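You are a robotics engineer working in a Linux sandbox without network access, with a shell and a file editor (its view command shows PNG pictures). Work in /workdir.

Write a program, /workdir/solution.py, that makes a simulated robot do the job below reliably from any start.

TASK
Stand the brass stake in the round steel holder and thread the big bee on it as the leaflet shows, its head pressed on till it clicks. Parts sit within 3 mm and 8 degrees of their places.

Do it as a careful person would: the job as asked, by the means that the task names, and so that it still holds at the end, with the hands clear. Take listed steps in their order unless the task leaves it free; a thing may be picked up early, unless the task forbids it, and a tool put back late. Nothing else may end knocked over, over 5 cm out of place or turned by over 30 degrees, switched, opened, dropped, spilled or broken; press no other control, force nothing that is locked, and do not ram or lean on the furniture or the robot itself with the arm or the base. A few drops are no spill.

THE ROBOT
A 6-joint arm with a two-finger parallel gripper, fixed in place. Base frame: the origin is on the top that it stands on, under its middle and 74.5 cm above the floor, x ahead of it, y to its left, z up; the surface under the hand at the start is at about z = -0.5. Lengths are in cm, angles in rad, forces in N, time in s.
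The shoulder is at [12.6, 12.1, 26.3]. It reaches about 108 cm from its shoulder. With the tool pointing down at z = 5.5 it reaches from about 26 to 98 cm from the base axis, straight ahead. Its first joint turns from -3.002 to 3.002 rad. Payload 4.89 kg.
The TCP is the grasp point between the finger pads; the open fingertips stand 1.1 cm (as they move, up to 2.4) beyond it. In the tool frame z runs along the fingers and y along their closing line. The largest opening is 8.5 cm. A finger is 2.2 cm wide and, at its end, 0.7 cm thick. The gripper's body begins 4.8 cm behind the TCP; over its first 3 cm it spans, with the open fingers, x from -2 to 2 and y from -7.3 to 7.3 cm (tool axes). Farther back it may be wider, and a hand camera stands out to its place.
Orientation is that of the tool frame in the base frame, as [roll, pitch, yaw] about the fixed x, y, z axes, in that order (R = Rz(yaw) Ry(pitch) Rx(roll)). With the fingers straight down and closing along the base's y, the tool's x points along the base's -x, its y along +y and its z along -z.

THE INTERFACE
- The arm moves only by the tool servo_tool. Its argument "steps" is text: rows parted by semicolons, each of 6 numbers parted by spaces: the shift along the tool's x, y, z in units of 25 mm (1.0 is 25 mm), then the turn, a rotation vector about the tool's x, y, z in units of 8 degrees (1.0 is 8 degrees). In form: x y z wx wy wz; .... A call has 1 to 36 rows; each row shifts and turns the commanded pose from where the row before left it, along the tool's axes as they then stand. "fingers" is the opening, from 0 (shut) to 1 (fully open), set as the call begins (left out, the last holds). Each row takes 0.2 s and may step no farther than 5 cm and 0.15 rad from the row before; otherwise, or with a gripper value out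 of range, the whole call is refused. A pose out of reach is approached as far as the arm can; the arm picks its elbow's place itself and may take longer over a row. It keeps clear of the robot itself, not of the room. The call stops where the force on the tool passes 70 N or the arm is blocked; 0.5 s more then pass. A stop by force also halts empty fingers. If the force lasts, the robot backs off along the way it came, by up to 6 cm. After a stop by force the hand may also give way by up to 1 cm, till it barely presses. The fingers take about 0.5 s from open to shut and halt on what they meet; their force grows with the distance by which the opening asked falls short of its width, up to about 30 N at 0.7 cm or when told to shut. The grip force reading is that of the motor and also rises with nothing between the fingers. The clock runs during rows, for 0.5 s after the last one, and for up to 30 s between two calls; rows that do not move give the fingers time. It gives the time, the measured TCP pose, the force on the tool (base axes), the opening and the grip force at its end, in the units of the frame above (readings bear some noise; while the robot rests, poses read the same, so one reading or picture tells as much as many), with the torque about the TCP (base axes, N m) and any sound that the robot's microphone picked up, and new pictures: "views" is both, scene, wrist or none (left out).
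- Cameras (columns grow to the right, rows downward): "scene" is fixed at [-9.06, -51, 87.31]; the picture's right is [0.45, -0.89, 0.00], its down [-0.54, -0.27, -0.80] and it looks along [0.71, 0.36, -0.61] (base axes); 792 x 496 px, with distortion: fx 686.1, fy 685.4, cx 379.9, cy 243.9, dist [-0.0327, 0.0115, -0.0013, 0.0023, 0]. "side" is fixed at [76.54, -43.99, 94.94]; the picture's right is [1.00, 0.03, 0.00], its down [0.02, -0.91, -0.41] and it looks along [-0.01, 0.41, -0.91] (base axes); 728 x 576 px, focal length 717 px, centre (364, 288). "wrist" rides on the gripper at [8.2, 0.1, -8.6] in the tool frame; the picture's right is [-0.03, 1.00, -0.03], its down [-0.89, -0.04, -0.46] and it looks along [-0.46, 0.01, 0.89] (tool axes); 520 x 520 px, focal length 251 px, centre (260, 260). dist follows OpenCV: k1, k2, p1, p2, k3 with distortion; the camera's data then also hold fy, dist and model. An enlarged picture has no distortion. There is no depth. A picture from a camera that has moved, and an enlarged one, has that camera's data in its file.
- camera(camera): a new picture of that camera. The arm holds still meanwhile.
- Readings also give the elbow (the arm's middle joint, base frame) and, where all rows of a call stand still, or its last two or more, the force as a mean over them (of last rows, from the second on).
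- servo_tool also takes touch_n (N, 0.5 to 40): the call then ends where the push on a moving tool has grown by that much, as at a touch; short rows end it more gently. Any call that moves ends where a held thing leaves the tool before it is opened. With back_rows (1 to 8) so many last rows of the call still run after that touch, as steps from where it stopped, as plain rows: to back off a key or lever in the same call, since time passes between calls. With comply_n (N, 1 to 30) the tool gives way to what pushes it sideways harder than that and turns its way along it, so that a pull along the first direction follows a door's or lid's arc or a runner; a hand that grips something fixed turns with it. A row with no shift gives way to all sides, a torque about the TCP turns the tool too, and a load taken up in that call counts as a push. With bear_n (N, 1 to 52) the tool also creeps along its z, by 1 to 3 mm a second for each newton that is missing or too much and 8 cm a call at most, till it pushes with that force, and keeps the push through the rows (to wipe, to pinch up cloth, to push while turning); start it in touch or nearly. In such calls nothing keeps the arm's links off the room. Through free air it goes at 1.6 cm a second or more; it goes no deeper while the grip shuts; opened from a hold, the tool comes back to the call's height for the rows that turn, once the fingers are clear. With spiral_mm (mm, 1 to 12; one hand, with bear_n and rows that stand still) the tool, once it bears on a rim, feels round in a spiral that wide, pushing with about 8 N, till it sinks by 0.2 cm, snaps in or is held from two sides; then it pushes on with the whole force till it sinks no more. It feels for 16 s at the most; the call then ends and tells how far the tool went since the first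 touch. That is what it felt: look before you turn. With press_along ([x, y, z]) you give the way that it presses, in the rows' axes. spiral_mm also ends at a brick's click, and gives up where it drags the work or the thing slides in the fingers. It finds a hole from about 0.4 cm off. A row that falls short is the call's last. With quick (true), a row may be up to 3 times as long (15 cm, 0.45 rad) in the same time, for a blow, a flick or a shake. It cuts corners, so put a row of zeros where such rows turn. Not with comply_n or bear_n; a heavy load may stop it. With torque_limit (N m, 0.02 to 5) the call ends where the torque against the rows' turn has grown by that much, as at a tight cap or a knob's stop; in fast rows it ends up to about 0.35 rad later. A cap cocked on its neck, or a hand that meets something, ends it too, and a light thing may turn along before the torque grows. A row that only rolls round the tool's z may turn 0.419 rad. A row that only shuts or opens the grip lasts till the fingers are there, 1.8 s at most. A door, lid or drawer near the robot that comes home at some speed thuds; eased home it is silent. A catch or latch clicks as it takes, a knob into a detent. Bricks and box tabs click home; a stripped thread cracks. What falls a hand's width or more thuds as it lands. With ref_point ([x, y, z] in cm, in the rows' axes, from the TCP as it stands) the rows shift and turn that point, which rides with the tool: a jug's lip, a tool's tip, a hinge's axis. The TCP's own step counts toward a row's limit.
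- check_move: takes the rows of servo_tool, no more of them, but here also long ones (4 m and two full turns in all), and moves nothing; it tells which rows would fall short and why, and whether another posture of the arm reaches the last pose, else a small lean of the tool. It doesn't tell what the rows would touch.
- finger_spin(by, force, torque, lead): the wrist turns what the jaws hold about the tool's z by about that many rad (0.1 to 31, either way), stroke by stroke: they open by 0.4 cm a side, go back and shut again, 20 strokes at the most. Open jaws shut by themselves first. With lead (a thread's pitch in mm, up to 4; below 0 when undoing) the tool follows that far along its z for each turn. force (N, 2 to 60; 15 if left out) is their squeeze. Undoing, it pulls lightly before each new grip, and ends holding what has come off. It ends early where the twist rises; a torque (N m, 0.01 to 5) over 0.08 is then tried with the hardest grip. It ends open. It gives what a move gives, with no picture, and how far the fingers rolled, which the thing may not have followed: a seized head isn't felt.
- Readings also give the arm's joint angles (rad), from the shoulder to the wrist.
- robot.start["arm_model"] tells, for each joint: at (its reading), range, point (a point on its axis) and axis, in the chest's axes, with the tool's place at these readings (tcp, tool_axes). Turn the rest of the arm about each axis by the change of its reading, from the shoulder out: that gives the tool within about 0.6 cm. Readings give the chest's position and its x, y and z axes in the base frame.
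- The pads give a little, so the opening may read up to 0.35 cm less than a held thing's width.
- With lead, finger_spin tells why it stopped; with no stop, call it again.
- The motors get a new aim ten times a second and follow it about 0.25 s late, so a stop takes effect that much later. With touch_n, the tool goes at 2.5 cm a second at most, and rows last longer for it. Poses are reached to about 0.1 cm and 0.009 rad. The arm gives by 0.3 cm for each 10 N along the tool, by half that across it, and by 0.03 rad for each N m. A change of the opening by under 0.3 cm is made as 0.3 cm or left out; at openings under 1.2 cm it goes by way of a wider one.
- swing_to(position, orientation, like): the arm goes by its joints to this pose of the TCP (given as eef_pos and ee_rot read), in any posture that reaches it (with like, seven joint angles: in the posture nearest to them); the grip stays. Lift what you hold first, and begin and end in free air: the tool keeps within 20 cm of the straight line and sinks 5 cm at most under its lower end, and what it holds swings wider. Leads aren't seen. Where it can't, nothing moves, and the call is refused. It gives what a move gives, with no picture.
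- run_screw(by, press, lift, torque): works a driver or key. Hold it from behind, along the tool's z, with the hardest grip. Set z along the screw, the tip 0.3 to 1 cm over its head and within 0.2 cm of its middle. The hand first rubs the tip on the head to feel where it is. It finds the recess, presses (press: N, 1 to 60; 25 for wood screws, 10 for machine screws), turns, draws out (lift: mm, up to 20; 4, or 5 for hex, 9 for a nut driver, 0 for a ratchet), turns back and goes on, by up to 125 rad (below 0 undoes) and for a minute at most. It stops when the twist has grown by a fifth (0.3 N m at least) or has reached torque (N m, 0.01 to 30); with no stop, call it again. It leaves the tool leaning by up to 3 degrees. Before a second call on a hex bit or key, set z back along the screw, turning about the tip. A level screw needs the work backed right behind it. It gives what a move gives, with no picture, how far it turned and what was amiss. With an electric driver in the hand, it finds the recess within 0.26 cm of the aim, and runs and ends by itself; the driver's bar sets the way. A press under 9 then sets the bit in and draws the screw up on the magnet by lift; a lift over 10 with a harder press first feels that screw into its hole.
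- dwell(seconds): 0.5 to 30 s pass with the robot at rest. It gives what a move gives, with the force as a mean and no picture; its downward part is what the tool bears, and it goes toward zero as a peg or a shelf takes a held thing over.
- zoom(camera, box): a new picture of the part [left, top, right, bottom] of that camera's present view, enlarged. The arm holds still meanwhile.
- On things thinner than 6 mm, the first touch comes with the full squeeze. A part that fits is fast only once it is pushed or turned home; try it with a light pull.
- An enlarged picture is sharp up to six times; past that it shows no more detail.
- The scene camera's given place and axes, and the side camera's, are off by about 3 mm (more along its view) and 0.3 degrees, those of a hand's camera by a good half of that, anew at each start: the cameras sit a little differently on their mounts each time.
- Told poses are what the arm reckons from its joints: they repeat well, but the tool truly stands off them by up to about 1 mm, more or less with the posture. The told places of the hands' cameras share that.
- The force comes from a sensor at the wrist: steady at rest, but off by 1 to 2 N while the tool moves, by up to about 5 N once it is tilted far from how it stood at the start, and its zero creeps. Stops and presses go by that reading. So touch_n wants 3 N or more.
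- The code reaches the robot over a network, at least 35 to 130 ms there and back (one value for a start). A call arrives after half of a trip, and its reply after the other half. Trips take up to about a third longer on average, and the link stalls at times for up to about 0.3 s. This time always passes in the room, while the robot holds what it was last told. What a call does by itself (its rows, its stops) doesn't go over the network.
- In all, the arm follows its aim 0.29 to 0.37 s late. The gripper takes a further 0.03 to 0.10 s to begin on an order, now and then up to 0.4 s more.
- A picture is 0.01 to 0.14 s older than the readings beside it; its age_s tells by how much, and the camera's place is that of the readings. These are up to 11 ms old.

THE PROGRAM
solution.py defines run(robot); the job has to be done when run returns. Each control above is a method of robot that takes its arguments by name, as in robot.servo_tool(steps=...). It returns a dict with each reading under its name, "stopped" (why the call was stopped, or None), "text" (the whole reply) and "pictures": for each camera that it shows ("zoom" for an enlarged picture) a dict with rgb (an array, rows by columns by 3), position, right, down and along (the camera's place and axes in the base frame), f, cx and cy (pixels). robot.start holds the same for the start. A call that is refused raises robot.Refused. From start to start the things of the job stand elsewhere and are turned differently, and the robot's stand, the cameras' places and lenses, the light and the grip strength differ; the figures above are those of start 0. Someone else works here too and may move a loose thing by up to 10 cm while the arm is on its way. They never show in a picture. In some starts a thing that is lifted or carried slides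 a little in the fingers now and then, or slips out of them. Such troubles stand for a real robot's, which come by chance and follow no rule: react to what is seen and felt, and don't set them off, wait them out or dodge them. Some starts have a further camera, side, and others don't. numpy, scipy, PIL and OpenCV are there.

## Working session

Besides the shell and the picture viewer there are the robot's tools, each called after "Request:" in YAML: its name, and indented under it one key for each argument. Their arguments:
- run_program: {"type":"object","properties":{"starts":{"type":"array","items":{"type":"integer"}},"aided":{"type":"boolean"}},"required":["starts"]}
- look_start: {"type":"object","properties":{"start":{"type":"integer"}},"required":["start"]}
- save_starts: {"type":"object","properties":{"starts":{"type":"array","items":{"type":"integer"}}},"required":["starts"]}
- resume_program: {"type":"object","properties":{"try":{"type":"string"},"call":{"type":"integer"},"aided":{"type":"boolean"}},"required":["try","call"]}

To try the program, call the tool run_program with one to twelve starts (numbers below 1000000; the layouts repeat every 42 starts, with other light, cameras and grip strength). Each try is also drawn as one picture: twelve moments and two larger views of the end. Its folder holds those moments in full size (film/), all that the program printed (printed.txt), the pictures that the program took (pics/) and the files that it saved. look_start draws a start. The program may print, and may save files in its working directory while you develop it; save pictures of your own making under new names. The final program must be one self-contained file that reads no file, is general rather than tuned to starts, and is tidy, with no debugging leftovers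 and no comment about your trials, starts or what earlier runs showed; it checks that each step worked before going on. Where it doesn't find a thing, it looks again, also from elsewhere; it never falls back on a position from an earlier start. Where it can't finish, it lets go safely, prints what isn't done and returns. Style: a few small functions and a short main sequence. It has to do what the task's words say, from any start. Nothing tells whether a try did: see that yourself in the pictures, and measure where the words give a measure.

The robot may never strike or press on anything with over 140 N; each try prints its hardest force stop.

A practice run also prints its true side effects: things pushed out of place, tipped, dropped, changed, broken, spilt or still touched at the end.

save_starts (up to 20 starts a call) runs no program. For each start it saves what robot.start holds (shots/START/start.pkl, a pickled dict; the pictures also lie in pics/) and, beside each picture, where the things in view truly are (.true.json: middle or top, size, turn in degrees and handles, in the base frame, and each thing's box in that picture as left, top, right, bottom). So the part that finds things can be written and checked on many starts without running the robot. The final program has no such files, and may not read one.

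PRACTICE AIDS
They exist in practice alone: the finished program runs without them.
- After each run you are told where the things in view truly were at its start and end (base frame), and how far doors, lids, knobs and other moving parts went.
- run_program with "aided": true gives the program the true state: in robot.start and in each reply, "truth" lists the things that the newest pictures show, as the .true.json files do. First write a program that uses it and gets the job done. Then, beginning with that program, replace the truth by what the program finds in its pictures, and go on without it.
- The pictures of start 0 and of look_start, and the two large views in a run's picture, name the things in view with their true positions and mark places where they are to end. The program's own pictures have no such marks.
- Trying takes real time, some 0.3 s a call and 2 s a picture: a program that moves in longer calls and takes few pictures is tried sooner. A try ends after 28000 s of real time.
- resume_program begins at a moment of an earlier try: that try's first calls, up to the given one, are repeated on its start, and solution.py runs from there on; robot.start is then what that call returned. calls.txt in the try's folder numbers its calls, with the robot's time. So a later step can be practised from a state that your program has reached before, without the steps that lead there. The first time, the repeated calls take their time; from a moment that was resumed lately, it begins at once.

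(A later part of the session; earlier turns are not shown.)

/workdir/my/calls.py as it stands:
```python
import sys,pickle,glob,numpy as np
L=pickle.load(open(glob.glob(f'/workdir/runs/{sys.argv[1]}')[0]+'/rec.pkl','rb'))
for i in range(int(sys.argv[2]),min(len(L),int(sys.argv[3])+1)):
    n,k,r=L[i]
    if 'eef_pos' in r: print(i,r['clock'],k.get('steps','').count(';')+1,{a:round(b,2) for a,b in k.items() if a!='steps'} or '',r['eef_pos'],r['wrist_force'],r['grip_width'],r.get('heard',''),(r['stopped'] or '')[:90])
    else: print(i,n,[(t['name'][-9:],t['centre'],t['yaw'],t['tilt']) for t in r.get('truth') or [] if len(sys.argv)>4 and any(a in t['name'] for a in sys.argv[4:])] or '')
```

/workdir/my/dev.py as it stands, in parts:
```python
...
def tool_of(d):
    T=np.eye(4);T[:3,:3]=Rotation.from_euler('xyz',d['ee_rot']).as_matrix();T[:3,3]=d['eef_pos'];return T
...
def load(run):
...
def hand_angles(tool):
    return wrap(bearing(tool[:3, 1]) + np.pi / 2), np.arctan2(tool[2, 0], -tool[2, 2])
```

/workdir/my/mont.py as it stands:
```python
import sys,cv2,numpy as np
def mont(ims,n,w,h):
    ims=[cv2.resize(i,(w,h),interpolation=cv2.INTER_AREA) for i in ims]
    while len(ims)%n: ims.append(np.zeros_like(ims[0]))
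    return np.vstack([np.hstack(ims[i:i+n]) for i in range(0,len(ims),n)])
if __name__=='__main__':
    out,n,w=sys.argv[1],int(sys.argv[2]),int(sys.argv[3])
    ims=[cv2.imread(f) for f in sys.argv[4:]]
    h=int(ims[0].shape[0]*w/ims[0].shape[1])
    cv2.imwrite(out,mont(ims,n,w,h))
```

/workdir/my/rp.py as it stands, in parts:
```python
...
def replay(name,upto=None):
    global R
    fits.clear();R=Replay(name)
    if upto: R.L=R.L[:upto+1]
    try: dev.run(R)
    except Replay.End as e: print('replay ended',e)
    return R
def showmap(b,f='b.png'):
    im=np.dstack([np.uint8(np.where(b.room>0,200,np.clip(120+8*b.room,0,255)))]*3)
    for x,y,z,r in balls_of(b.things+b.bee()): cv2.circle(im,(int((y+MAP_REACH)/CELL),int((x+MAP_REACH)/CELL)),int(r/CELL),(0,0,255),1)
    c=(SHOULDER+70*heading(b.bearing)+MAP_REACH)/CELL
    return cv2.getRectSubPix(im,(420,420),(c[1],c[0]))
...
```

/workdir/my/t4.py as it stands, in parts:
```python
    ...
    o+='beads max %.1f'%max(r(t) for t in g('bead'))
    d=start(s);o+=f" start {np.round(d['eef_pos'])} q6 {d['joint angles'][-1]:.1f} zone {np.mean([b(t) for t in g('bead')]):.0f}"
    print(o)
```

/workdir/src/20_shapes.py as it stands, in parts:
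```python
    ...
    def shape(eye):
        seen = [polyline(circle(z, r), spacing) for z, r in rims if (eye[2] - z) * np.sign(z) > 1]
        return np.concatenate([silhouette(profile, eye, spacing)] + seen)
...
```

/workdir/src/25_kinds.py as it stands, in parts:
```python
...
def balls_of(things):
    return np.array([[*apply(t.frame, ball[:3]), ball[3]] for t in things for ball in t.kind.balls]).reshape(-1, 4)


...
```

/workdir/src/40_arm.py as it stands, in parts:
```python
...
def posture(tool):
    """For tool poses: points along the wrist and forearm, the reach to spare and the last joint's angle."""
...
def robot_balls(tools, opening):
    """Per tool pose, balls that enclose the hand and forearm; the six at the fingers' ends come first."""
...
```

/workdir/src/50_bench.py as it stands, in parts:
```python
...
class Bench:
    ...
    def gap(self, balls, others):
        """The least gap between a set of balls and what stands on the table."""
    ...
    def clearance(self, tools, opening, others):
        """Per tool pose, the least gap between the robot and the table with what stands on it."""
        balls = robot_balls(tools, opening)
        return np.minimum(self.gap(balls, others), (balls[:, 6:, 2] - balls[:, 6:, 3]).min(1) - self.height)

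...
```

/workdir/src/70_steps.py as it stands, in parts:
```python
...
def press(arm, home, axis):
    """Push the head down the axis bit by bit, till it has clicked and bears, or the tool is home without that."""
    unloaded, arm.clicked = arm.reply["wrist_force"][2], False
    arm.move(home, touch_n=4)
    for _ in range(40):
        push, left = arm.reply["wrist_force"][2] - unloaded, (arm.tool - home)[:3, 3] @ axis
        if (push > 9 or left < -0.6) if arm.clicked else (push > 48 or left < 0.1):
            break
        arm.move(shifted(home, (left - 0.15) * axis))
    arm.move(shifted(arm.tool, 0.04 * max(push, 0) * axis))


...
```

Request:
run_program:
  starts: [11,15,16,18,19,20,21,22,24,25]
  aided: true

```text
start 11: the program ran to its end; ended at 433 s after 292 calls; force stops 0; side effects: none; picture: runs/021_start11/film.png
truly, at the start (base frame, cm): round steel holder middle [24.8, -70.4, 1.5], turned -52.0 degrees; brass stake middle [29.1, -77.4, 8.4], turned -21.0 degrees; tapered tail bead middle [29.2, -60.8, 0.8], turned 51.0 degrees; flat bead middle [16.9, -68.6, 0.3], turned 49.0 degrees; flat bead middle [13.5, -76.3, 0.3], turned 170.0 degrees; flat bead middle [23.6, -57.0, 0.3], turned -141.0 degrees; pair of large wings middle [8.8, -68.3, 0.4], turned 117.0 degrees; barrel bead middle [38.1, -81.6, 0.6], turned 68.0 degrees; bee head middle [30.5, -88.9, 1.0], turned -76.0 degrees; cutter leaflet middle [37.9, -22.4, 13.0], turned -76.0 degrees; can strip middle [25.4, -35.1, 1.0], turned -79.0 degrees; strip rest middle [25.4, -35.1, 0.4], turned -79.0 degrees; cutter die middle [12.3, -36.6, 2.3], turned -85.0 degrees; thumb nut middle [17.3, -52.0, 0.5], turned 51.0 degrees; round punch middle [19.8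, -17.1, 2.8], turned -76.0 degrees; round punch middle [15.3, -18.2, 2.8], turned -76.0 degrees
truly, at the end (base frame, cm): round steel holder middle [24.8, -70.4, 1.5], turned -52.0 degrees; brass stake middle [24.5, -70.5, 8.4], turned -31.0 degrees; tapered tail bead middle [24.5, -70.6, 8.4], turned 38.0 degrees; flat bead middle [24.4, -70.6, 12.1], turned 19.0 degrees; flat bead middle [24.4, -70.6, 11.0], turned 170.0 degrees; flat bead middle [24.5, -70.6, 9.9], turned -142.0 degrees; pair of large wings middle [23.5, -70.7, 13.2], turned 90.0 degrees; barrel bead middle [24.3, -70.6, 14.5], turned -2.0 degrees; bee head middle [24.3, -70.7, 17.0], turned 93.0 degrees; wooden stake rest middle [29.1, -77.3, 1.3], turned -73.0 degrees; bee leaflet middle [49.8, -66.9, 13.0], turned -77.0 degrees; thumb nut middle [10.9, -55.7, 0.5], turned -18.0 degrees; thumb nut middle [17.3, -52.0, 0.5], turned 51.0 degrees
Setback: the fingers missed the wings.

start 15: the program ran to its end; ended at 711 s after 572 calls; force stops 0; side effects: bb head on the floor; picture: runs/021_start15/film.png
truly, at the start (base frame, cm): round steel holder middle [83.4, 17.2, 1.0], turned 10.0 degrees; brass stake middle [93.4, 17.9, 7.9], turned -45.0 degrees; tapered tail bead middle [71.0, 8.4, 0.3], turned -161.0 degrees; flat bead middle [98.7, 14.5, -0.1], turned -106.0 degrees; flat bead middle [72.0, 13.2, -0.1], turned 149.0 degrees; flat bead middle [87.7, 1.7, -0.1], turned -30.0 degrees; pair of large wings middle [65.4, 24.9, 0.0], turned -170.0 degrees; barrel bead middle [98.7, 4.9, 0.1], turned -31.0 degrees; bee head middle [89.5, 9.1, 0.5], turned 33.0 degrees; cutter leaflet middle [38.7, 37.2, 12.6], turned 1.0 degrees; round punch middle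 [29.7, 16.0, 2.3], turned 1.0 degrees; round punch middle [29.6, 20.6, 2.3], turned 1.0 degrees; can strip middle [47.6, 20.4, 0.6], turned -3.0 degrees; round punch middle [29.8, 11.4, 2.3], turned 1.0 degrees; strip rest middle [47.6, 20.4, -0.1], turned -3.0 degrees; cutter die middle [47.7, 10.7, 1.8], turned 6.0 degrees
truly, at the end (base frame, cm): round steel holder middle [83.4, 17.2, 1.0], turned 10.0 degrees; brass stake middle [83.6, 17.3, 7.9], turned -47.0 degrees; tapered tail bead middle [83.6, 17.3, 7.9], turned 144.0 degrees; flat bead middle [83.7, 17.3, 9.5], turned 94.0 degrees; flat bead middle [83.8, 17.4, 10.6], turned 149.0 degrees; flat bead middle [83.8, 17.4, 11.7], turned -12.0 degrees; pair of large wings middle [65.4, 24.9, 0.0], turned -170.0 degrees; barrel bead middle [98.7, 4.9, 0.1], turned -31.0 degrees; bee head middle [75.9, -25.7, -73.5], turned 137.0 degrees; bee leaflet middle [84.7, 38.3, 12.6], turned 1.0 degrees; wooden stake rest middle [93.3, 18.0, 0.8], turned 5.0 degrees; thumb nut middle [66.8, 18.8, 0.0], turned 44.0 degrees
Setback: the head slipped out of the fingers.
Setback: the yellow flat bead slipped out of the fingers.
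Setback: no grasp suits the wings.
Setback: no grasp suits the wings.
Setback: no grasp suits the wings.
Setback: no grasp suits the wings.
Setback: no grasp suits the wings.
Setback: no grasp suits the wings.
Setback: no grasp suits the wings.
Not done: the wings could not be put in its place. Not in place: wings, barrel bead, head.

start 16: the program ran to its end; ended at 668 s after 523 calls; force stops 0; side effects: none; picture: runs/021_start16/film.png
truly, at the start (base frame, cm): round steel holder middle [7.7, 70.6, 1.4], turned 48.0 degrees; brass stake middle [10.2, 80.6, 8.3], turned 135.0 degrees; tapered tail bead middle [13.2, 58.4, 0.7], turned 167.0 degrees; flat bead middle [1.7, 83.2, 0.2], turned 125.0 degrees; flat bead middle [4.9, 61.1, 0.2], turned -38.0 degrees; flat bead middle [23.7, 66.5, 0.2], turned -8.0 degrees; pair of large wings middle [17.6, 88.8, 0.3], turned -13.0 degrees; barrel bead middle [4.2, 92.1, 0.5], turned -161.0 degrees; bee head middle [-1.9, 72.3, 0.9], turned 160.0 degrees; thumb nut middle [16.9, 51.6, 0.4], turned -162.0 degrees; guide plate middle [13.2, 36.2, 0.4], turned 70.0 degrees; cutter die middle [4.7, 39.1, 2.2], turned 76.0 degrees; thumb nut middle [2.7, 54.6, 0.4], turned -169.0 degrees; round punch middle [12.4, 19.5, 2.7], turned 77.0 degrees; can strip middle [-4.4, 42.8, 0.9], turned 87.0 degrees; round punch middle [8.0, 20.6, 2.7], turned 77.0 degrees
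truly, at the end (base frame, cm): round steel holder middle [7.7, 70.6, 1.4], turned 48.0 degrees; brass stake middle [7.9, 70.7, 8.3], turned 135.0 degrees; tapered tail bead middle [7.9, 70.7, 8.3], turned -176.0 degrees; flat bead middle [8.0, 70.6, 9.8], turned 74.0 degrees; flat bead middle [8.1, 70.7, 10.9], turned -41.0 degrees; flat bead middle [8.1, 70.7, 12.0], turned 48.0 degrees; pair of large wings middle [7.3, 70.9, 13.2], turned 79.0 degrees; barrel bead middle [8.2, 70.7, 14.4], turned -46.0 degrees; bee head middle [12.0, 116.4, 0.6], turned 174.0 degrees; bee leaflet middle [-13.1, 84.8, 12.9], turned 76.0 degrees; wooden stake rest middle [10.1, 80.4, 1.2], turned 71.0 degrees; thumb nut middle [2.7, 54.6, 0.4], turned -169.0 degrees
Setback: the head slipped out of the fingers.
Setback: the yellow flat bead slipped out of the fingers.
Not done: the head is not to be found. Not in place: head.

start 18: the program ran to its end; ended at 485 s after 322 calls; force stops 0; side effects: none; picture: runs/021_start18/film.png
truly, at the start (base frame, cm): round steel holder middle [65.7, -14.8, 1.2], turned 68.0 degrees; brass stake middle [87.3, -3.0, 8.1], turned -33.0 degrees; tapered tail bead middle [91.4, -10.5, 0.5], turned -138.0 degrees; flat bead middle [86.5, -26.2, 0.0], turned -8.0 degrees; flat bead middle [98.6, -1.1, 0.0], turned 176.0 degrees; flat bead middle [71.1, 0.6, 0.0], turned -9.0 degrees; pair of large wings middle [81.7, -11.0, 0.1], turned -167.0 degrees; barrel bead middle [65.3, 4.5, 0.3], turned -32.0 degrees; bee head middle [60.3, 7.4, 0.6], turned -80.0 degrees; cutter leaflet middle [42.1, 26.8, 12.7], turned -13.0 degrees; can strip middle [44.6, 9.4, 0.7], turned -1.0 degrees; strip rest middle [44.6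, 9.4, 0.1], turned -1.0 degrees; round punch middle [29.2, 12.9, 2.5], turned -13.0 degrees; round punch middle [28.1, 8.5, 2.5], turned -13.0 degrees; cutter die middle [42.8, -2.9, 2.0], turned -9.0 degrees; round punch middle [27.1, 4.0, 2.5], turned -13.0 degrees
truly, at the end (base frame, cm): round steel holder middle [65.7, -14.8, 1.2], turned 68.0 degrees; brass stake middle [65.9, -14.7, 8.0], turned -52.0 degrees; tapered tail bead middle [65.9, -14.6, 8.0], turned -144.0 degrees; flat bead middle [65.9, -14.6, 9.6], turned -7.0 degrees; flat bead middle [65.9, -14.6, 10.7], turned -86.0 degrees; flat bead middle [66.0, -14.6, 11.8], turned 2.0 degrees; pair of large wings middle [65.6, -15.2, 13.0], turned 151.0 degrees; barrel bead middle [66.0, -14.5, 14.2], turned -52.0 degrees; bee head middle [66.1, -14.4, 16.7], turned 152.0 degrees; thumb nut middle [61.3, -8.6, 0.2], turned 51.0 degrees; thumb nut middle [62.4, -3.4, 0.2], turned 72.0 degrees; guide plate middle [42.3, -11.6, 0.2], turned -14.0 degrees; wooden stake rest middle [87.3, -3.0, 1.0], turned -24.0 degrees; cutter die middle [42.8, -2.9, 2.0], turned -9.0 degrees
Setback: the fingers missed the yellow flat bead.

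start 19: the program ran to its end; ended at 385 s after 250 calls; force stops 0; side effects: none; picture: runs/021_start19/film.png
truly, at the start (base frame, cm): round steel holder middle [68.5, 4.5, 1.4], turned -6.0 degrees; brass stake middle [78.7, 10.4, 8.3], turned -25.0 degrees; tapered tail bead middle [86.9, -3.1, 0.7], turned -120.0 degrees; flat bead middle [70.5, -5.8, 0.2], turned 70.0 degrees; flat bead middle [93.5, 12.3, 0.2], turned 147.0 degrees; flat bead middle [57.2, 13.6, 0.2], turned 64.0 degrees; pair of large wings middle [59.3, -0.3, 0.3], turned 100.0 degrees; barrel bead middle [80.3, -3.7, 0.5], turned 15.0 degrees; bee head middle [97.5, -2.5, 0.9], turned 131.0 degrees; thumb nut middle [54.5, -10.3, 0.4], turned 134.0 degrees; thumb nut middle [53.5, 4.0, 0.4], turned 109.0 degrees; cutter die middle [39.8, -0.5, 2.2], turned -9.0 degrees; guide plate middle [38.8, -10.8, 0.4], turned 2.0 degrees; can strip middle [39.9, 12.5, 0.9], turned 7.0 degrees; strip rest middle [39.9, 12.5, 0.3], turned 7.0 degrees; round punch middle [21.9, -2.8, 2.7], turned -1.0 degrees
truly, at the end (base frame, cm): round steel holder middle [68.5, 4.5, 1.4], turned -6.0 degrees; brass stake middle [68.2, 4.5, 8.3], turned -34.0 degrees; tapered tail bead middle [68.2, 4.5, 8.2], turned -117.0 degrees; flat bead middle [68.2, 4.4, 12.0], turned 80.0 degrees; flat bead middle [68.2, 4.5, 10.9], turned 138.0 degrees; flat bead middle [68.2, 4.5, 9.8], turned 25.0 degrees; pair of large wings middle [68.0, 3.6, 13.1], turned 171.0 degrees; barrel bead middle [68.1, 4.5, 14.4], turned 5.0 degrees; bee head middle [68.0, 4.5, 16.9], turned 171.0 degrees; thumb nut middle [53.5, 4.0, 0.4], turned 109.0 degrees; thumb nut middle [54.5, -10.3, 0.4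], turned 134.0 degrees; wooden stake rest middle [78.7, 10.2, 1.2], turned -25.0 degrees; bee leaflet middle [76.9, 28.9, 12.9], turned -2.0 degrees; cutter die middle [39.8, -0.5, 2.2], turned -9.0 degrees; can strip middle [39.9, 12.5, 0.9], turned 7.0 degrees; strip rest middle [39.9, 12.5, 0.3], turned 7.0 degrees

start 20: the program ran to its end; ended at 505 s after 317 calls; force stops 0; side effects: none; picture: runs/021_start20/film.png
truly, at the start (base frame, cm): round steel holder middle [85.4, -14.0, 1.6], turned -55.0 degrees; brass stake middle [79.2, -0.2, 8.5], turned -75.0 degrees; tapered tail bead middle [69.9, 0.0, 0.9], turned -145.0 degrees; flat bead middle [98.1, -18.3, 0.5], turned 35.0 degrees; flat bead middle [87.8, 2.8, 0.5], turned -116.0 degrees; flat bead middle [62.5, 5.1, 0.5], turned -160.0 degrees; pair of large wings middle [72.2, -15.7, 0.5], turned -167.0 degrees; barrel bead middle [95.3, -4.2, 0.7], turned 13.0 degrees; bee head middle [84.8, -3.8, 1.1], turned 77.0 degrees; thumb nut middle [51.4, -8.6, 0.6], turned 112.0 degrees; thumb nut middle [59.4, -1.7, 0.6], turned 95.0 degrees; guide plate middle [38.7, -14.2, 0.6], turned -23.0 degrees; cutter die middle [42.9, -0.8, 2.4], turned 0.0 degrees; wooden stake rest middle [79.1, 0.0, 1.4], turned -22.0 degrees
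truly, at the end (base frame, cm): round steel holder middle [85.4, -14.0, 1.6], turned -55.0 degrees; brass stake middle [85.5, -14.1, 8.5], turned -85.0 degrees; tapered tail bead middle [85.6, -14.1, 8.5], turned -156.0 degrees; flat bead middle [85.7, -14.2, 12.2], turned 172.0 degrees; flat bead middle [85.6, -14.2, 11.1], turned -178.0 degrees; flat bead middle [85.6, -14.1, 10.0], turned -168.0 degrees; pair of large wings middle [85.3, -15.0, 13.4], turned 158.0 degrees; barrel bead middle [85.7, -14.2, 14.7], turned 7.0 degrees; bee head middle [85.7, -14.3, 17.1], turned 160.0 degrees; wooden stake rest middle [79.1, 0.0, 1.4], turned -22.0 degrees; bee leaflet middle [84.5, 18.2, 13.2], turned -11.0 degrees; thumb nut middle [59.4, -1.7, 0.6], turned 95.0 degrees
Setback: the head is no longer where it was seen.

start 21: the program ran to its end; ended at 408 s after 261 calls; force stops 0; side effects: none; picture: runs/021_start21/film.png
truly, at the start (base frame, cm): round steel holder middle [28.6, -91.8, 0.8], turned 162.0 degrees; brass stake middle [21.7, -69.0, 7.7], turned -41.0 degrees; tapered tail bead middle [29.5, -61.7, 0.1], turned 156.0 degrees; flat bead middle [20.0, -60.7, -0.4], turned 35.0 degrees; flat bead middle [33.8, -66.4, -0.4], turned 30.0 degrees; flat bead middle [16.4, -51.6, -0.4], turned -100.0 degrees; pair of large wings middle [10.8, -58.6, -0.3], turned 83.0 degrees; barrel bead middle [25.5, -48.5, -0.1], turned -97.0 degrees; bee head middle [33.3, -75.3, 0.3], turned -161.0 degrees; thumb nut middle [10.1, -48.7, -0.2], turned 15.0 degrees; guide plate middle [1.0, -34.2, -0.2], turned -75.0 degrees; thumb nut middle [18.7, -46.0, -0.2], turned -26.0 degrees; wooden stake rest middle [21.8, -69.2, 0.6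], turned -56.0 degrees; cutter die middle [13.1, -29.5, 1.6], turned -79.0 degrees
truly, at the end (base frame, cm): round steel holder middle [28.6, -91.8, 0.8], turned 162.0 degrees; brass stake middle [28.8, -91.7, 7.7], turned -34.0 degrees; tapered tail bead middle [28.7, -91.7, 7.7], turned 23.0 degrees; flat bead middle [28.9, -91.7, 11.4], turned -88.0 degrees; flat bead middle [28.8, -91.7, 10.3], turned -74.0 degrees; flat bead middle [28.8, -91.7, 9.2], turned 136.0 degrees; pair of large wings middle [29.5, -91.1, 12.6], turned -43.0 degrees; barrel bead middle [29.0, -91.7, 13.8], turned 122.0 degrees; bee head middle [29.0, -91.7, 16.3], turned -44.0 degrees; wooden stake rest middle [21.7, -69.2, 0.6], turned -56.0 degrees; bee leaflet middle [48.5, -64.2, 12.3], turned -79.0 degrees

start 22: the program ran to its end; ended at 433 s after 280 calls; force stops 0; side effects: none; picture: runs/021_start22/film.png
truly, at the start (base frame, cm): round steel holder middle [23.3, 76.3, 1.7], turned 169.0 degrees; brass stake middle [10.3, 90.3, 8.6], turned 51.0 degrees; tapered tail bead middle [24.2, 59.9, 1.0], turned 54.0 degrees; flat bead middle [1.1, 65.2, 0.6], turned -146.0 degrees; flat bead middle [17.6, 97.4, 0.6], turned 64.0 degrees; flat bead middle [-1.7, 73.7, 0.6], turned -44.0 degrees; pair of large wings middle [3.6, 82.4, 0.6], turned 168.0 degrees; barrel bead middle [5.5, 71.8, 0.8], turned -45.0 degrees; bee head middle [9.4, 66.1, 1.2], turned 159.0 degrees; guide plate middle [14.2, 43.2, 0.7], turned 62.0 degrees; thumb nut middle [14.6, 61.6, 0.7], turned -145.0 degrees; cutter die middle [2.7, 44.8, 2.5], turned 75.0 degrees; round punch middle [10.9, 24.4, 3.0], turned 76.0 degrees; round punch middle [6.4, 25.5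, 3.0], turned 76.0 degrees; thumb nut middle [0.5, 59.5, 0.7], turned 146.0 degrees; round punch middle [2.0, 26.6, 3.0], turned 76.0 degrees
truly, at the end (base frame, cm): round steel holder middle [23.3, 76.3, 1.7], turned 169.0 degrees; brass stake middle [23.3, 76.5, 8.6], turned 41.0 degrees; tapered tail bead middle [23.3, 76.6, 8.6], turned 58.0 degrees; flat bead middle [23.3, 76.6, 10.1], turned -156.0 degrees; flat bead middle [23.3, 76.7, 11.2], turned -146.0 degrees; flat bead middle [23.3, 76.7, 12.3], turned -83.0 degrees; pair of large wings middle [22.6, 77.0, 13.5], turned 69.0 degrees; barrel bead middle [23.4, 76.8, 14.8], turned -52.0 degrees; bee head middle [23.3, 76.8, 17.2], turned 70.0 degrees; wooden stake rest middle [10.6, 90.0, 1.5], turned 81.0 degrees; thumb nut middle [14.6, 61.6, 0.7], turned -145.0 degrees
Setback: the wings slipped out of the fingers.

start 24: the program ran to its end; ended at 618 s after 437 calls; force stops 1, the hardest at 72 N; side effects: bb head on the floor; picture: runs/021_start24/film.png
truly, at the start (base frame, cm): round steel holder middle [72.5, 26.0, 0.9], turned -60.0 degrees; brass stake middle [80.5, 26.7, 7.8], turned 22.0 degrees; tapered tail bead middle [59.0, 6.0, 0.2], turned -143.0 degrees; flat bead middle [58.3, 27.5, -0.2], turned -75.0 degrees; flat bead middle [74.2, 9.3, -0.2], turned 90.0 degrees; flat bead middle [61.1, 13.2, -0.2], turned -71.0 degrees; pair of large wings middle [67.9, 7.8, -0.1], turned -70.0 degrees; barrel bead middle [63.3, 22.7, 0.0], turned 49.0 degrees; bee head middle [72.0, 15.7, 0.4], turned 110.0 degrees; cutter leaflet middle [23.7, 37.5, 12.5], turned 14.0 degrees; can strip middle [35.6, 20.7, 0.5], turned 17.0 degrees; strip rest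 middle [35.6, 20.7, -0.2], turned 17.0 degrees; round punch middle [18.3, 19.4, 2.2], turned 14.0 degrees; round punch middle [19.4, 14.9, 2.2], turned 14.0 degrees; cutter die middle [37.0, 12.0, 1.7], turned 23.0 degrees; round punch middle [20.5, 10.4, 2.2], turned 14.0 degrees
truly, at the end (base frame, cm): round steel holder middle [72.5, 26.0, 0.9], turned -60.0 degrees; brass stake middle [72.6, 26.1, 7.8], turned 21.0 degrees; tapered tail bead middle [72.6, 26.2, 7.8], turned -114.0 degrees; flat bead middle [72.7, 26.3, 11.5], turned -47.0 degrees; flat bead middle [72.7, 26.2, 10.5], turned 113.0 degrees; flat bead middle [72.7, 26.2, 9.4], turned -69.0 degrees; pair of large wings middle [72.6, 27.1, 12.7], turned 10.0 degrees; barrel bead middle [72.7, 26.2, 14.0], turned 149.0 degrees; bee head middle [69.9, -3.9, -73.0], turned 67.0 degrees; wooden stake rest middle [80.6, 26.6, 0.7], turned 21.0 degrees; bee leaflet middle [72.7, 47.5, 12.5], turned 15.0 degrees; thumb nut middle [57.0, 18.7, -0.1], turned 67.0 degrees; thumb nut middle [51.7, 15.1, -0.1], turned 148.0 degrees
Setback: stopped in row 4: the force on the tool passed its limit at 72 N (the readings are from after the stop); the commanded pose is now the measured one.
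Setback: the head slipped out of the fingers.
Not done: the head is not to be found. Not in place: head.

start 25: the program ran to its end; ended at 426 s after 269 calls; force stops 0; side effects: none; picture: runs/021_start25/film.png
truly, at the start (base frame, cm): round steel holder middle [3.7, -88.7, 1.7], turned 72.0 degrees; brass stake middle [19.4, -91.7, 8.6], turned -112.0 degrees; tapered tail bead middle [29.2, -64.6, 1.0], turned -171.0 degrees; flat bead middle [13.3, -89.7, 0.5], turned -6.0 degrees; flat bead middle [16.3, -75.4, 0.5], turned -180.0 degrees; flat bead middle [9.0, -97.4, 0.5], turned 52.0 degrees; pair of large wings middle [4.3, -80.5, 0.6], turned 19.0 degrees; barrel bead middle [12.2, -69.8, 0.8], turned -150.0 degrees; bee head middle [13.8, -81.0, 1.2], turned 167.0 degrees; cutter die middle [9.5, -46.5, 2.5], turned -86.0 degrees; guide plate middle [-4.4, -47.9, 0.7], turned -90.0 degrees; round punch middle [5.0, -30.3, 3.0], turned -86.0 degrees; round punch middle [0.4, -30.6, 3.0], turned -86.0 degrees; round punch middle [9.6, -29.9, 3.0], turned -86.0 degrees; round punch middle [-4.2, -31.0, 3.0], turned -86.0 degrees; can strip middle [20.5, -45.3, 1.2], turned -78.0 degrees
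truly, at the end (base frame, cm): round steel holder middle [3.7, -88.7, 1.7], turned 72.0 degrees; brass stake middle [3.4, -88.8, 8.6], turned -131.0 degrees; tapered tail bead middle [3.5, -88.8, 8.6], turned 169.0 degrees; flat bead middle [3.3, -88.8, 12.3], turned -56.0 degrees; flat bead middle [3.3, -88.8, 11.2], turned 169.0 degrees; flat bead middle [3.4, -88.8, 10.1], turned -157.0 degrees; pair of large wings middle [3.1, -89.7, 13.4], turned 170.0 degrees; barrel bead middle [3.2, -88.9, 14.7], turned 120.0 degrees; bee head middle [3.1, -88.9, 17.2], turned 171.0 degrees; wooden stake rest middle [19.4, -91.5, 1.5], turned -77.0 degrees; bee leaflet middle [37.4, -88.6, 13.2], turned -87.0 degrees; thumb nut middle [9.3, -61.5, 0.7], turned -41.0 degrees; thumb nut middle [19.9, -62.7, 0.7], turned 20.0 degrees
```

```bash
cd /workdir/my; cat > slips.py <<'E'
import sys,pickle,glob,numpy as np
for d in sorted(glob.glob('/workdir/runs/'+sys.argv[1])):
    try: L=pickle.load(open(d+'/rec.pkl','rb'))
    except Exception: continue
    shut=False;prev=None;n=0
    for i,(nm,k,r) in enumerate(L):
        if nm!='servo_tool': continue
        if 'fingers' in k:
            shut=k['fingers']==0
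            if shut: g=(i,r);n+=1
        elif shut and prev['grip_width']>0.15 and r['grip_width']<0.5*prev['grip_width']:
            print(d[14:],'grasp#',n,'call',i,'(+%d)'%(i-g[0]),'w',prev['grip_width'],'t+%.1f'%(r['clock']-g[1]['clock']),'dt %.1f'%(r['clock']-prev['clock']),'from',prev['eef_pos'],'at',r['eef_pos'],'rows',k['steps'].count(';')+1,(r['stopped'] or '')[:40],r.get('heard'))
        prev=r
E
python slips.py '0[12]*'; python calls.py 021_start24 225 262
```

```text
014_start1 grasp# 2 call 62 (+3) w 3.15 t+6.3 dt 1.9 from [92.97, -13.17, 30.96] at [86.57, -10.72, 30.99] rows 21 stopped in row 6: the held thing left th thud
015_start6 grasp# 3 call 100 (+2) w 3.57 t+3.6 dt 1.9 from [88.63, 27.08, 5.04] at [88.29, 26.99, 24.95] rows 9 stopped in row 6: the held thing left th thud
015_start6 grasp# 6 call 183 (+2) w 3.57 t+3.1 dt 1.4 from [85.82, 12.4, 5.07] at [85.84, 12.29, 19.04] rows 8 stopped in row 5: the held thing left th None
020_start1 grasp# 7 call 164 (+1) w 1.48 t+1.7 dt 1.7 from [56.73, -17.25, 2.12] at [56.7, -17.24, 5.68] rows 5 stopped in row 5: the held thing left th None
020_start5 grasp# 4 call 97 (+2) w 0.4 t+3.0 dt 1.3 from [101.5, 3.71, 17.94] at [101.27, 3.74, 28.08] rows 6 stopped in row 4: the held thing left th None
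020_start50001 grasp# 1 call 70 (+3) w 2.41 t+9.9 dt 6.0 from [29.07, -80.31, 31.0] at [10.29, -82.61, 14.11] rows 30 stopped in row 27: the held thing left t thud
020_start50001 grasp# 10 call 321 (+1) w 2.41 t+1.5 dt 1.5 from [19.83, -84.93, 2.62] at [19.8, -84.96, 6.16] rows 5 stopped in row 5: the held thing left th None
020_start6 grasp# 1 call 45 (+2) w 2.41 t+3.5 dt 1.8 from [97.73, 31.06, 5.36] at [97.69, 31.01, 26.89] rows 8 stopped in row 7: the held thing left th thud
021_start15 grasp# 1 call 48 (+3) w 2.4 t+9.9 dt 5.5 from [83.3, 7.94, 30.92] at [72.89, -2.77, 25.46] rows 31 stopped in row 25: the held thing left t thud
021_start15 grasp# 6 call 360 (+1) w 3.6 t+1.6 dt 1.6 from [87.68, 1.83, 1.74] at [87.68, 1.79, 5.25] rows 5 stopped in row 5: the held thing left th None
021_start16 grasp# 1 call 44 (+2) w 2.48 t+4.3 dt 2.5 from [-1.38, 71.91, 5.97] at [-1.48, 71.95, 31.02] rows 8 stopped in row 8: the held thing left th thud, thud
021_start16 grasp# 6 call 354 (+3) w 3.6 t+5.5 dt 1.4 from [23.86, 66.57, 31.0] at [13.93, 69.32, 30.99] rows 10 stopped in row 4: the held thing left th thud
021_start22 grasp# 7 call 172 (+1) w 1.48 t+1.6 dt 1.6 from [3.83, 83.26, 2.55] at [3.82, 83.27, 6.1] rows 5 stopped in row 5: the held thing left th None
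021_start24 grasp# 1 call 45 (+6) w 2.37 t+22.9 dt 6.7 from [81.68, 17.95, 31.08] at [72.21, 15.77, 31.03] rows 36 stopped in row 30: the held thing left t thud, thud
225 zoom 
226 zoom 
227 zoom 
228 zoom 
229 zoom 
230 zoom 
231 zoom 
232 zoom 
233 zoom 
234 zoom 
235 zoom 
236 322.6 5  [50.62, 7.54, 31.06] [0.3, 1.0, 0.1] 8.52  
237 325.4 10 {'fingers': 1.0} [68.7, 9.6, 30.86] [-0.6, 0.7, 0.4] 8.52  
238 zoom 
239 zoom 
240 zoom 
241 328.6 5  [68.78, 9.66, 31.1] [-0.1, 1.2, 0.2] 8.52  
242 331.2 9 {'fingers': 1.0} [83.55, 8.64, 30.91] [-0.4, 1.1, 0.3] 8.52  
243 zoom 
244 zoom 
245 333.4 5  [83.55, 8.64, 31.01] [-0.1, 1.4, 0.3] 8.52  
246 335.9 9 {'fingers': 1.0} [79.83, 22.23, 30.97] [-0.1, 0.7, 0.6] 8.52  
247 zoom 
248 340.6 5  [79.83, 22.22, 30.97] [-0.3, 0.3, 0.0] 8.52  
249 344.3 15 {'fingers': 0.55} [58.94, 5.96, 6.76] [0.0, 0.9, 0.1] 4.71  
250 zoom 
251 348.9 2  [59.05, 6.0, 5.19] [0.1, 0.7, 0.2] 4.71  
252 351.2 2 {'touch_n': 5} [59.09, 6.0, 1.69] [-0.3, 0.2, 0.2] 4.71  
253 353.3 2 {'fingers': 0.0} [59.07, 6.0, 1.7] [-0.1, 0.8, 0.6] 3.15  
254 355.1 5  [59.04, 5.97, 5.2] [-0.6, 0.9, -0.5] 3.15  
255 357.5 8  [58.95, 6.05, 30.99] [-0.6, 0.1, -0.1] 3.15  
256 360.6 12  [72.57, 25.92, 19.77] [-0.3, 0.4, -0.2] 3.15  
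257 362.0 3  [73.6, 31.74, 21.34] [-0.7, 0.1, -0.1] 3.15  
258 zoom 
259 363.7 4  [75.48, 20.8, 21.25] [0.0, 0.5, 0.1] 3.12  
260 zoom 
261 zoom 
262 365.8 4  [72.61, 26.03, 18.65] [-0.1, 0.1, 0.1] 3.12  
```

```bash
cd /workdir/my; python calls.py 021_start24 33 48 head; python calls.py 021_start15 40 50 head;  python calls.py 021_start16 38 46 head
```

```text
33 40.6 23 {'touch_n': 4} [81.03, 15.0, 1.63] [0.2, 0.2, 0.5] 2.01  stopped in row 17: the force on the tool changed by as much as was asked; the commanded po
34 47.9 11  [81.03, 15.01, 31.07] [-0.2, 0.4, -0.6] 2.01  
35 54.5 29 {'fingers': 0.46} [72.61, 16.0, 6.83] [-1.0, -1.4, -1.5] 3.93  
36 zoom [('bee head', [72.0, 15.7, 0.4], 110.0, 90)]
37 56.1 2  [72.62, 15.85, 5.39] [-0.5, -1.4, -1.8] 3.93  
38 58.5 2 {'touch_n': 5} [72.58, 15.9, 1.9] [-0.6, -1.5, -1.9] 3.93  
39 59.8 2 {'fingers': 0.0} [72.58, 15.9, 1.9] [-0.4, -1.4, -2.2] 2.4  
40 61.6 5  [72.59, 15.91, 5.4] [-0.8, -1.1, -2.1] 2.4  
41 64.0 8  [71.22, 15.59, 31.02] [-0.5, -1.6, -2.2] 2.4  
42 72.0 36  [80.75, 16.48, 15.76] [-1.4, -2.1, 0.5] 2.37  
43 73.7 4  [81.63, 17.56, 9.5] [-1.4, -1.9, 6.4] 2.37  stopped in row 4: the force on the tool passed its limit at 72 N (the readings are from af
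44 76.0 8  [81.68, 17.95, 31.08] [-1.4, -1.8, 0.3] 2.37  
45 82.7 36  [72.21, 15.77, 31.03] [-0.7, -1.3, -1.3] 0.0 thud, thud stopped in row 30: the held thing left the tool; the commanded pose is now the measured on
46 84.5 5  [72.22, 15.77, 31.02] [-0.2, -1.4, -1.2] 0.0 thud 
47 86.2 5  [72.22, 15.77, 31.01] [-0.9, -0.9, -1.2] 0.0  
48 92.0 25 {'fingers': 1.0} [50.63, 7.64, 30.97] [0.2, 1.2, 0.3] 8.52  
40 54.4 11  [82.48, -3.06, 30.95] [-0.1, -0.3, -0.3] 2.0  
41 60.1 25 {'fingers': 0.46} [89.88, 8.86, 7.06] [-0.7, -1.3, 0.1] 3.88  
42 zoom [('bee head', [89.5, 9.1, 0.5], 33.0, 90)]
43 61.4 2  [89.8, 8.62, 5.63] [-0.7, -1.2, -0.2] 3.88  
44 63.7 2 {'touch_n': 5} [89.81, 8.64, 2.11] [-0.5, -1.7, 0.1] 3.88  
45 65.0 2 {'fingers': 0.0} [89.84, 8.64, 2.13] [-0.1, -1.1, 0.9] 2.4  
46 66.7 5  [89.85, 8.6, 5.63] [-0.7, -1.2, -1.0] 2.4  
47 69.4 10  [83.3, 7.94, 30.92] [-0.3, -1.2, -0.6] 2.4  
48 74.9 31  [72.89, -2.77, 25.46] [-0.6, -2.3, -0.9] 0.0 thud stopped in row 25: the held thing left the tool; the commanded pose is now the measured on
49 76.6 5  [72.93, -2.79, 31.04] [-0.9, -2.2, -1.4] 0.0 thud, thud 
50 78.3 5  [72.94, -2.79, 31.03] [-0.9, -2.4, -1.3] 0.0  
38 58.1 15 {'fingers': 0.87} [-1.64, 72.17, 7.49] [1.5, 0.5, 0.4] 7.4  
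39 zoom [('bee head', [-1.9, 72.3, 0.9], 160.0, 90)]
40 59.5 2  [-1.31, 71.9, 6.07] [0.9, 0.4, 0.8] 7.4  
41 61.9 2 {'touch_n': 5} [-1.35, 71.85, 2.5] [1.0, -0.3, 0.2] 7.4  
42 63.7 2 {'fingers': 0.0} [-1.34, 71.94, 2.48] [1.2, 0.2, 0.4] 2.48  
43 65.5 5  [-1.38, 71.91, 5.97] [1.0, 0.5, -0.3] 2.48  
44 68.0 8  [-1.48, 71.95, 31.02] [1.0, 0.2, -0.4] 0.0 thud, thud stopped in row 8: the held thing left the tool; the commanded pose is now the measured one
45 69.8 5  [-1.47, 71.95, 31.02] [0.7, 0.2, -0.5] 0.0  
46 71.5 5  [-1.47, 71.95, 31.02] [0.6, 0.1, -0.5] 0.0  
```

View /workdir/runs/021_start24/film.png

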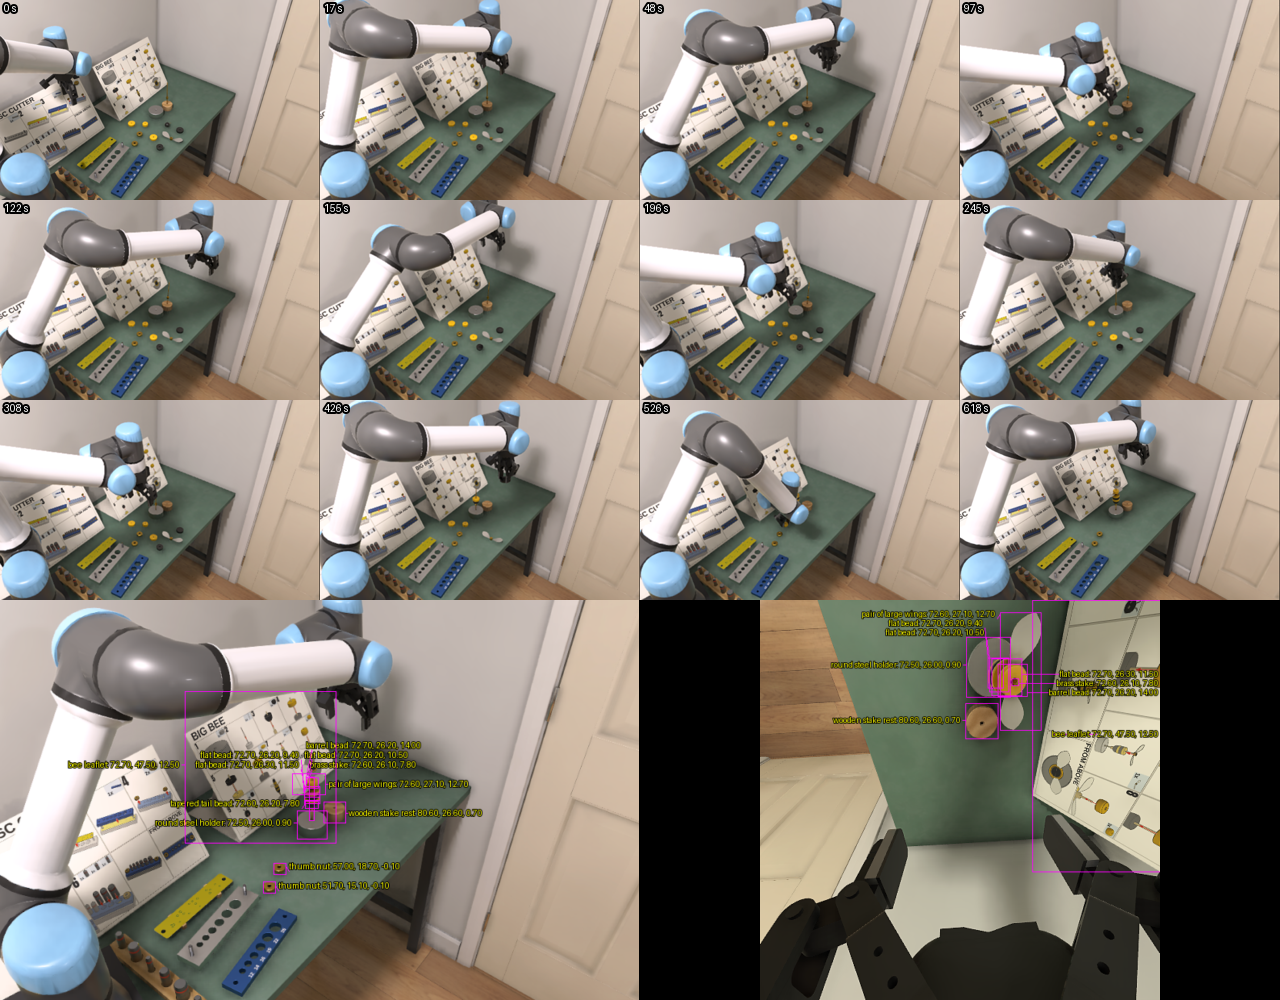

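```bash
cd /workdir/my; cat > c1.py <<'E'
import rp
from rp import *
R=replay('021_start24',43)
b=benches[-1]
for i in (41,42,43):
    r=R.L[i][2];T=tool_of(r);print(i,np.degrees(hand_angles(T)),T[:3,3],T[:3,2],{k:v for k,v in r.items() if k in('joint angles','joint_angles','elbow','wrist_force','moment')})
    B=robot_balls(T[None],2.4)
    print(b.clearance(T[None],2.4,balls_of(b.things)),posture(T)[1:])
print(R.L[43][2]['text'])
print(B[0]); print([ (t.kind.name,t.frame[:3,3]) for t in b.things])
print([round(float(b.gap(B[:,j:j+1],balls_of(b.things))[0]),1) for j in range(B.shape[1])])
print(R.L[42][1],R.L[43][1])
im=showmap(b);cv2.imwrite('b.png',im)
E
python c1.py; ls ../runs/021_start24/film
```

```text
Setback: stopped in row 4: the force on the tool passed its limit at 72 N (the readings are from after the stop); the commanded pose is now the measured one.
replay ended 44 servo_tool
41 [ 19.322 -39.936] [71.22 15.59 31.02] [-0.604 -0.216 -0.767] {'wrist_force': [-0.5, -1.6, -2.2], 'moment': [0.15, 0.16, -0.15], 'joint angles': [0.093, 0.958, 0.0, 0.482, 0.759, 1.731, 2.955], 'elbow': [40.5, 3.89, 50.79]}
[14.825] (np.float64(2.328992059114478), np.float64(2.955079050863449))
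42 [-78.627  51.223] [80.75 16.48 15.76] [ 0.157 -0.764 -0.626] {'wrist_force': [-1.4, -2.1, 0.5], 'moment': [0.23, -0.17, 0.25], 'joint angles': [0.288, 0.932, 0.0, 1.166, 1.995, 2.461, -1.431], 'elbow': [38.51, 10.42, 51.6]}
[2.63] (np.float64(13.457668053054737), np.float64(-1.4290425369170312))
43 [-76.966  41.668] [81.63 17.56  9.5 ] [ 0.221 -0.631 -0.743] {'wrist_force': [-1.4, -1.9, 6.4], 'moment': [0.77, -0.15, 0.26], 'joint angles': [0.264, 0.97, 0.0, 1.244, 2.279, 2.3, -1.524], 'elbow': [39.68, 9.81, 50.3]}
[-1.545] (np.float64(15.268102843623465), np.float64(-1.5227261284832032))
clock: 73.7
eef_pos: [81.63, 17.56, 9.5]
ee_rot: [-3.011, -0.723, -1.43]
wrist_force: [-1.4, -1.9, 6.4]
moment: [0.77, -0.15, 0.26]
grip_width: 2.37
grasp_force: 30.5
joint angles: [0.264, 0.97, 0.0, 1.244, 2.279, 2.3, -1.524]
elbow: [39.68, 9.81, 50.3]
joints allow a turn about the tool's z of: [4.538, -1.396]
chest position: [-0.01, 0.0, 26.31]
chest axes: [[1.0, 0.0, 0.0002], [0.0, 1.0, 0.0], [-0.0002, 0.0, 1.0]]
stops so far: 1, the hardest at 72 N
stopped in row 4: the force on the tool passed its limit at 72 N (the readings are from after the stop); the commanded pose is now the measured one
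[[80.611 15.565  8.331  0.55 ]
 [83.617 16.261  8.633  0.55 ]
 [80.485 16.456  7.537  0.55 ]
 [83.49  17.152  7.839  0.55 ]
 [79.886 17.154  9.322  1.2  ]
 [83.376 17.962  9.673  1.2  ]
 [78.386 18.444 11.008  1.6  ]
 [83.815 19.701 11.555  1.6  ]
 [75.966 20.684 13.907  2.1  ]
 [84.421 22.642 14.758  2.1  ]
 [80.083 21.979 14.704  3.   ]
 [79.199 24.504 17.678  4.2  ]
 [78.094 27.66  21.395  4.5  ]
 [76.989 30.816 25.112  5.   ]
 [75.884 33.972 28.829  6.   ]
 [80.527 17.176 21.335  3.2  ]
 [79.557 21.052 22.06   2.6  ]
 [66.648 30.237 26.834  6.5  ]
 [70.138 17.3   26.834  6.5  ]
 [63.032 15.383 32.014  5.   ]
 [55.926 13.466 37.194  5.   ]]
[('thumb nut', array([56.903, 18.7  , -0.091])), ('thumb nut', array([51.594, 15.108, -0.091])), ('holder', array([72.476, 25.973,  0.909])), ('stake rest', array([80.525, 26.596,  0.709])), ('stake', array([80.543, 26.599, -0.191])), ('tail bead', array([58.957,  5.999,  0.209])), ('yellow flat bead', array([58.26 , 27.426, -0.241])), ('yellow flat bead', array([60.956, 13.161, -0.241])), ('black flat bead', array([74.065,  9.3  , -0.241])), ('wings', array([67.131,  7.532, -0.261])), ('barrel bead', array([63.194, 22.667,  0.009]))]
[9.7, 9.5, 8.6, 8.6, 7.5, 7.2, 6.1, 5.4, 4.6, 2.9, 1.0, -1.5, 1.2, 5.2, 9.0, 7.3, 5.4, 10.9, 10.8, 20.8, 21.8]
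{'steps': '0.08886 0.02866 -0.07388 -0.20803 0.07190 -0.94929;0.08488 0.04231 -0.07197 -0.21571 0.04377 -0.94929;0.07884 0.05532 -0.07000 -0.21961 0.01488 -0.94929;0.07083 0.06737 -0.06796 -0.21965 -0.01428 -0.94929;0.06104 0.07818 -0.06585 -0.21583 -0.04318 -0.94929;0.04965 0.08748 -0.06369 -0.20823 -0.07133 -0.94929;0.03691 0.09505 -0.06146 -0.19698 -0.09823 -0.94929;0.02309 0.10070 -0.05918 -0.18227 -0.12340 -0.94929;0.00848 0.10427 -0.05684 -0.16436 -0.14640 -0.94929;-0.00659 0.10568 -0.05445 -0.14357 -0.16684 -0.94929;-0.02181 0.10486 -0.05200 -0.12025 -0.18435 -0.94929;-0.03683 0.10182 -0.04951 -0.09483 -0.19863 -0.94929;-0.05134 0.09661 -0.04697 -0.06775 -0.20942 -0.94929;-0.06502 0.08932 -0.04438 -0.03948 -0.21654 -0.94929;-0.07757 0.08009 -0.04176 -0.01051 -0.21986 -0.94929;-0.08872 0.06911 -0.03909 0.01864 -0.21932 -0.94929;-0.09822 0.05661 -0.03639 0.04746 -0.21493 -0.94929;-0.10587 0.04283 -0.03365 0.07546 -0.20677 -0.94929;-0.11151 0.02806 -0.03088 0.10212 -0.19498 -0.94929;-0.11501 0.01260 -0.02808 0.12700 -0.17978 -0.94929;-0.11630 -0.00323 -0.02526 0.14964 -0.16141 -0.94929;-0.11536 -0.01910 -0.02241 0.16966 -0.14022 -0.94929;-0.11220 -0.03470 -0.01954 0.18671 -0.11657 -0.94929;-0.10689 -0.04972 -0.01665 0.20048 -0.09087 -0.94929;-0.09955 -0.06385 -0.01375 0.21073 -0.06357 -0.94929;-0.09032 -0.07681 -0.01083 0.21728 -0.03516 -0.94929;-0.07940 -0.08836 -0.00791 0.22002 -0.00614 -0.94929;-0.06702 -0.09828 -0.00497 0.21890 0.02300 -0.94929;-0.05342 -0.10638 -0.00203 0.21394 0.05173 -0.94929;-0.03889 -0.11253 0.00091 0.20523 0.07955 -0.94929;-0.02371 -0.11661 0.00385 0.19292 0.10598 -0.94929;-0.00817 -0.11858 0.00678 0.17722 0.13055 -0.94929;-1.18227 0.00131 0.95655 -0.00000 0.00000 -0.00000;-1.18227 0.00131 0.95655 0.00000 -0.00000 -0.00000;-1.18227 0.00131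 0.95655 0.00000 -0.00000 -0.00000;-1.18227 0.00131 0.95655 0.00000 -0.00000 -0.00000'} {'steps': '-0.98522 0.00109 0.79713 0.00000 -0.00000 -0.00000;-0.98522 0.00109 0.79713 0.00000 -0.00000 -0.00000;-1.18227 0.00131 0.95655 0.00000 -0.00000 -0.00000;-0.00000 -0.00000 -0.00000 0.00000 -0.00000 -0.00000'}
00_0s.png
01_17s.png
02_48s.png
03_97s.png
04_122s.png
05_155s.png
06_196s.png
07_245s.png
08_308s.png
09_426s.png
10_526s.png
11_618s.png
```

```bash
cd /workdir/my; cat why.py; python why.py 021_start15 2>&1 | tail -30
```

```text
"""why.py RUN n : why the n-th plan that fails does"""
import rp,dev
from rp import *
_p=dev.plan;ims=[]
def p2(b,th,early):
    r=_p(b,th,early)
    if r[0] is None:
        cnt[0]+=1
        print('call',rp.R.i,th.kind.name,th.frame[:3,3],th.frame[:3,2],'free',len(b.free_places(th)))
        ways=list(itertools.product(TURNS,LEANS));P=np.array([grasp_pose(th,*w) for w in ways]);_,sp,ro=posture(P);now=balls_of(b.things+b.bee())
        c=[b.clearance(P,o,now) for o in (7.4,3.9)];up=np.min([b.clearance(t,7.4,now) for t in way_up(P)],0)
        for i in [i for i in np.argsort(-c[1]) if sp[i]>.1 and abs(ro[i])<3.04][:7]: print('  ',np.degrees(ways[i]),'sp %.1f ro %.2f gap %.1f %.1f up %.1f'%(sp[i],ro[i],c[0][i],c[1][i],up[i]))
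        ims.append(showmap(b))
        if cnt[0]>=2: raise Replay.End()
    return r
dev.plan=p2
for r in sys.argv[1:]: cnt=[0];replay(r)
cv2.imwrite('a.png',mont(ims,len(ims),420,420))
call 39 wings [65.344 25.77  -0.141] [0. 0. 1.] free 53
   [ 80. -10.] sp 30.2 ro -1.43 gap 1.5 1.7 up 5.0
   [260.  40.] sp 33.0 ro 1.49 gap 0.7 1.4 up 4.6
   [260.  45.] sp 33.1 ro 1.45 gap 0.6 1.4 up 5.1
   [260.  35.] sp 32.8 ro 1.54 gap 0.8 1.3 up 4.9
   [ 70. -10.] sp 30.9 ro -1.25 gap 0.9 1.3 up 4.6
   [270.  45.] sp 29.8 ro 1.22 gap 1.2 1.2 up 4.5
   [270.  55.] sp 28.9 ro 1.08 gap 1.2 1.2 up 4.8
Setback: the head slipped out of the fingers.
call 172 wings [65.344 25.751 -0.141] [0. 0. 1.] free 55
   [ 80. -10.] sp 30.2 ro -1.43 gap 1.4 1.9 up 5.2
   [260.  40.] sp 33.0 ro 1.49 gap 0.5 1.7 up 5.0
   [260.  45.] sp 33.1 ro 1.45 gap 0.4 1.7 up 4.9
   [260.  35.] sp 32.8 ro 1.54 gap 0.5 1.6 up 5.2
   [270.  45.] sp 29.8 ro 1.22 gap 1.1 1.4 up 5.0
   [270.  50.] sp 29.4 ro 1.15 gap 1.2 1.4 up 5.0
   [270.  10.] sp 29.4 ro 1.53 gap 1.1 1.4 up 4.3
replay ended 
```

View /workdir/my/a.png

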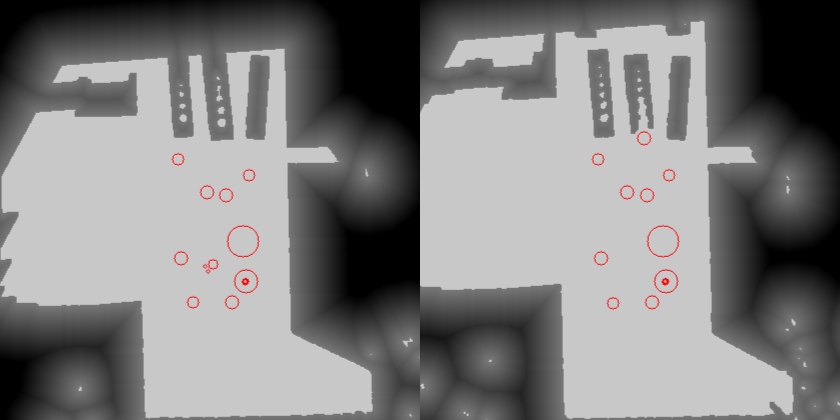

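```bash
cd /workdir/my; python - <<'E'
from dev import *
L=load('021_start15')
zs=[(i,r['pictures']['zoom']) for i,(n,k,r) in enumerate(L) if n=='zoom' and i<39 and k['box'][2]-k['box'][0]>500]
cv2.imwrite('b.png',mont([p['rgb'][...,::-1].copy() for i,p in zs[:2]],2,520,520))
E
```

```text
(no output)
```

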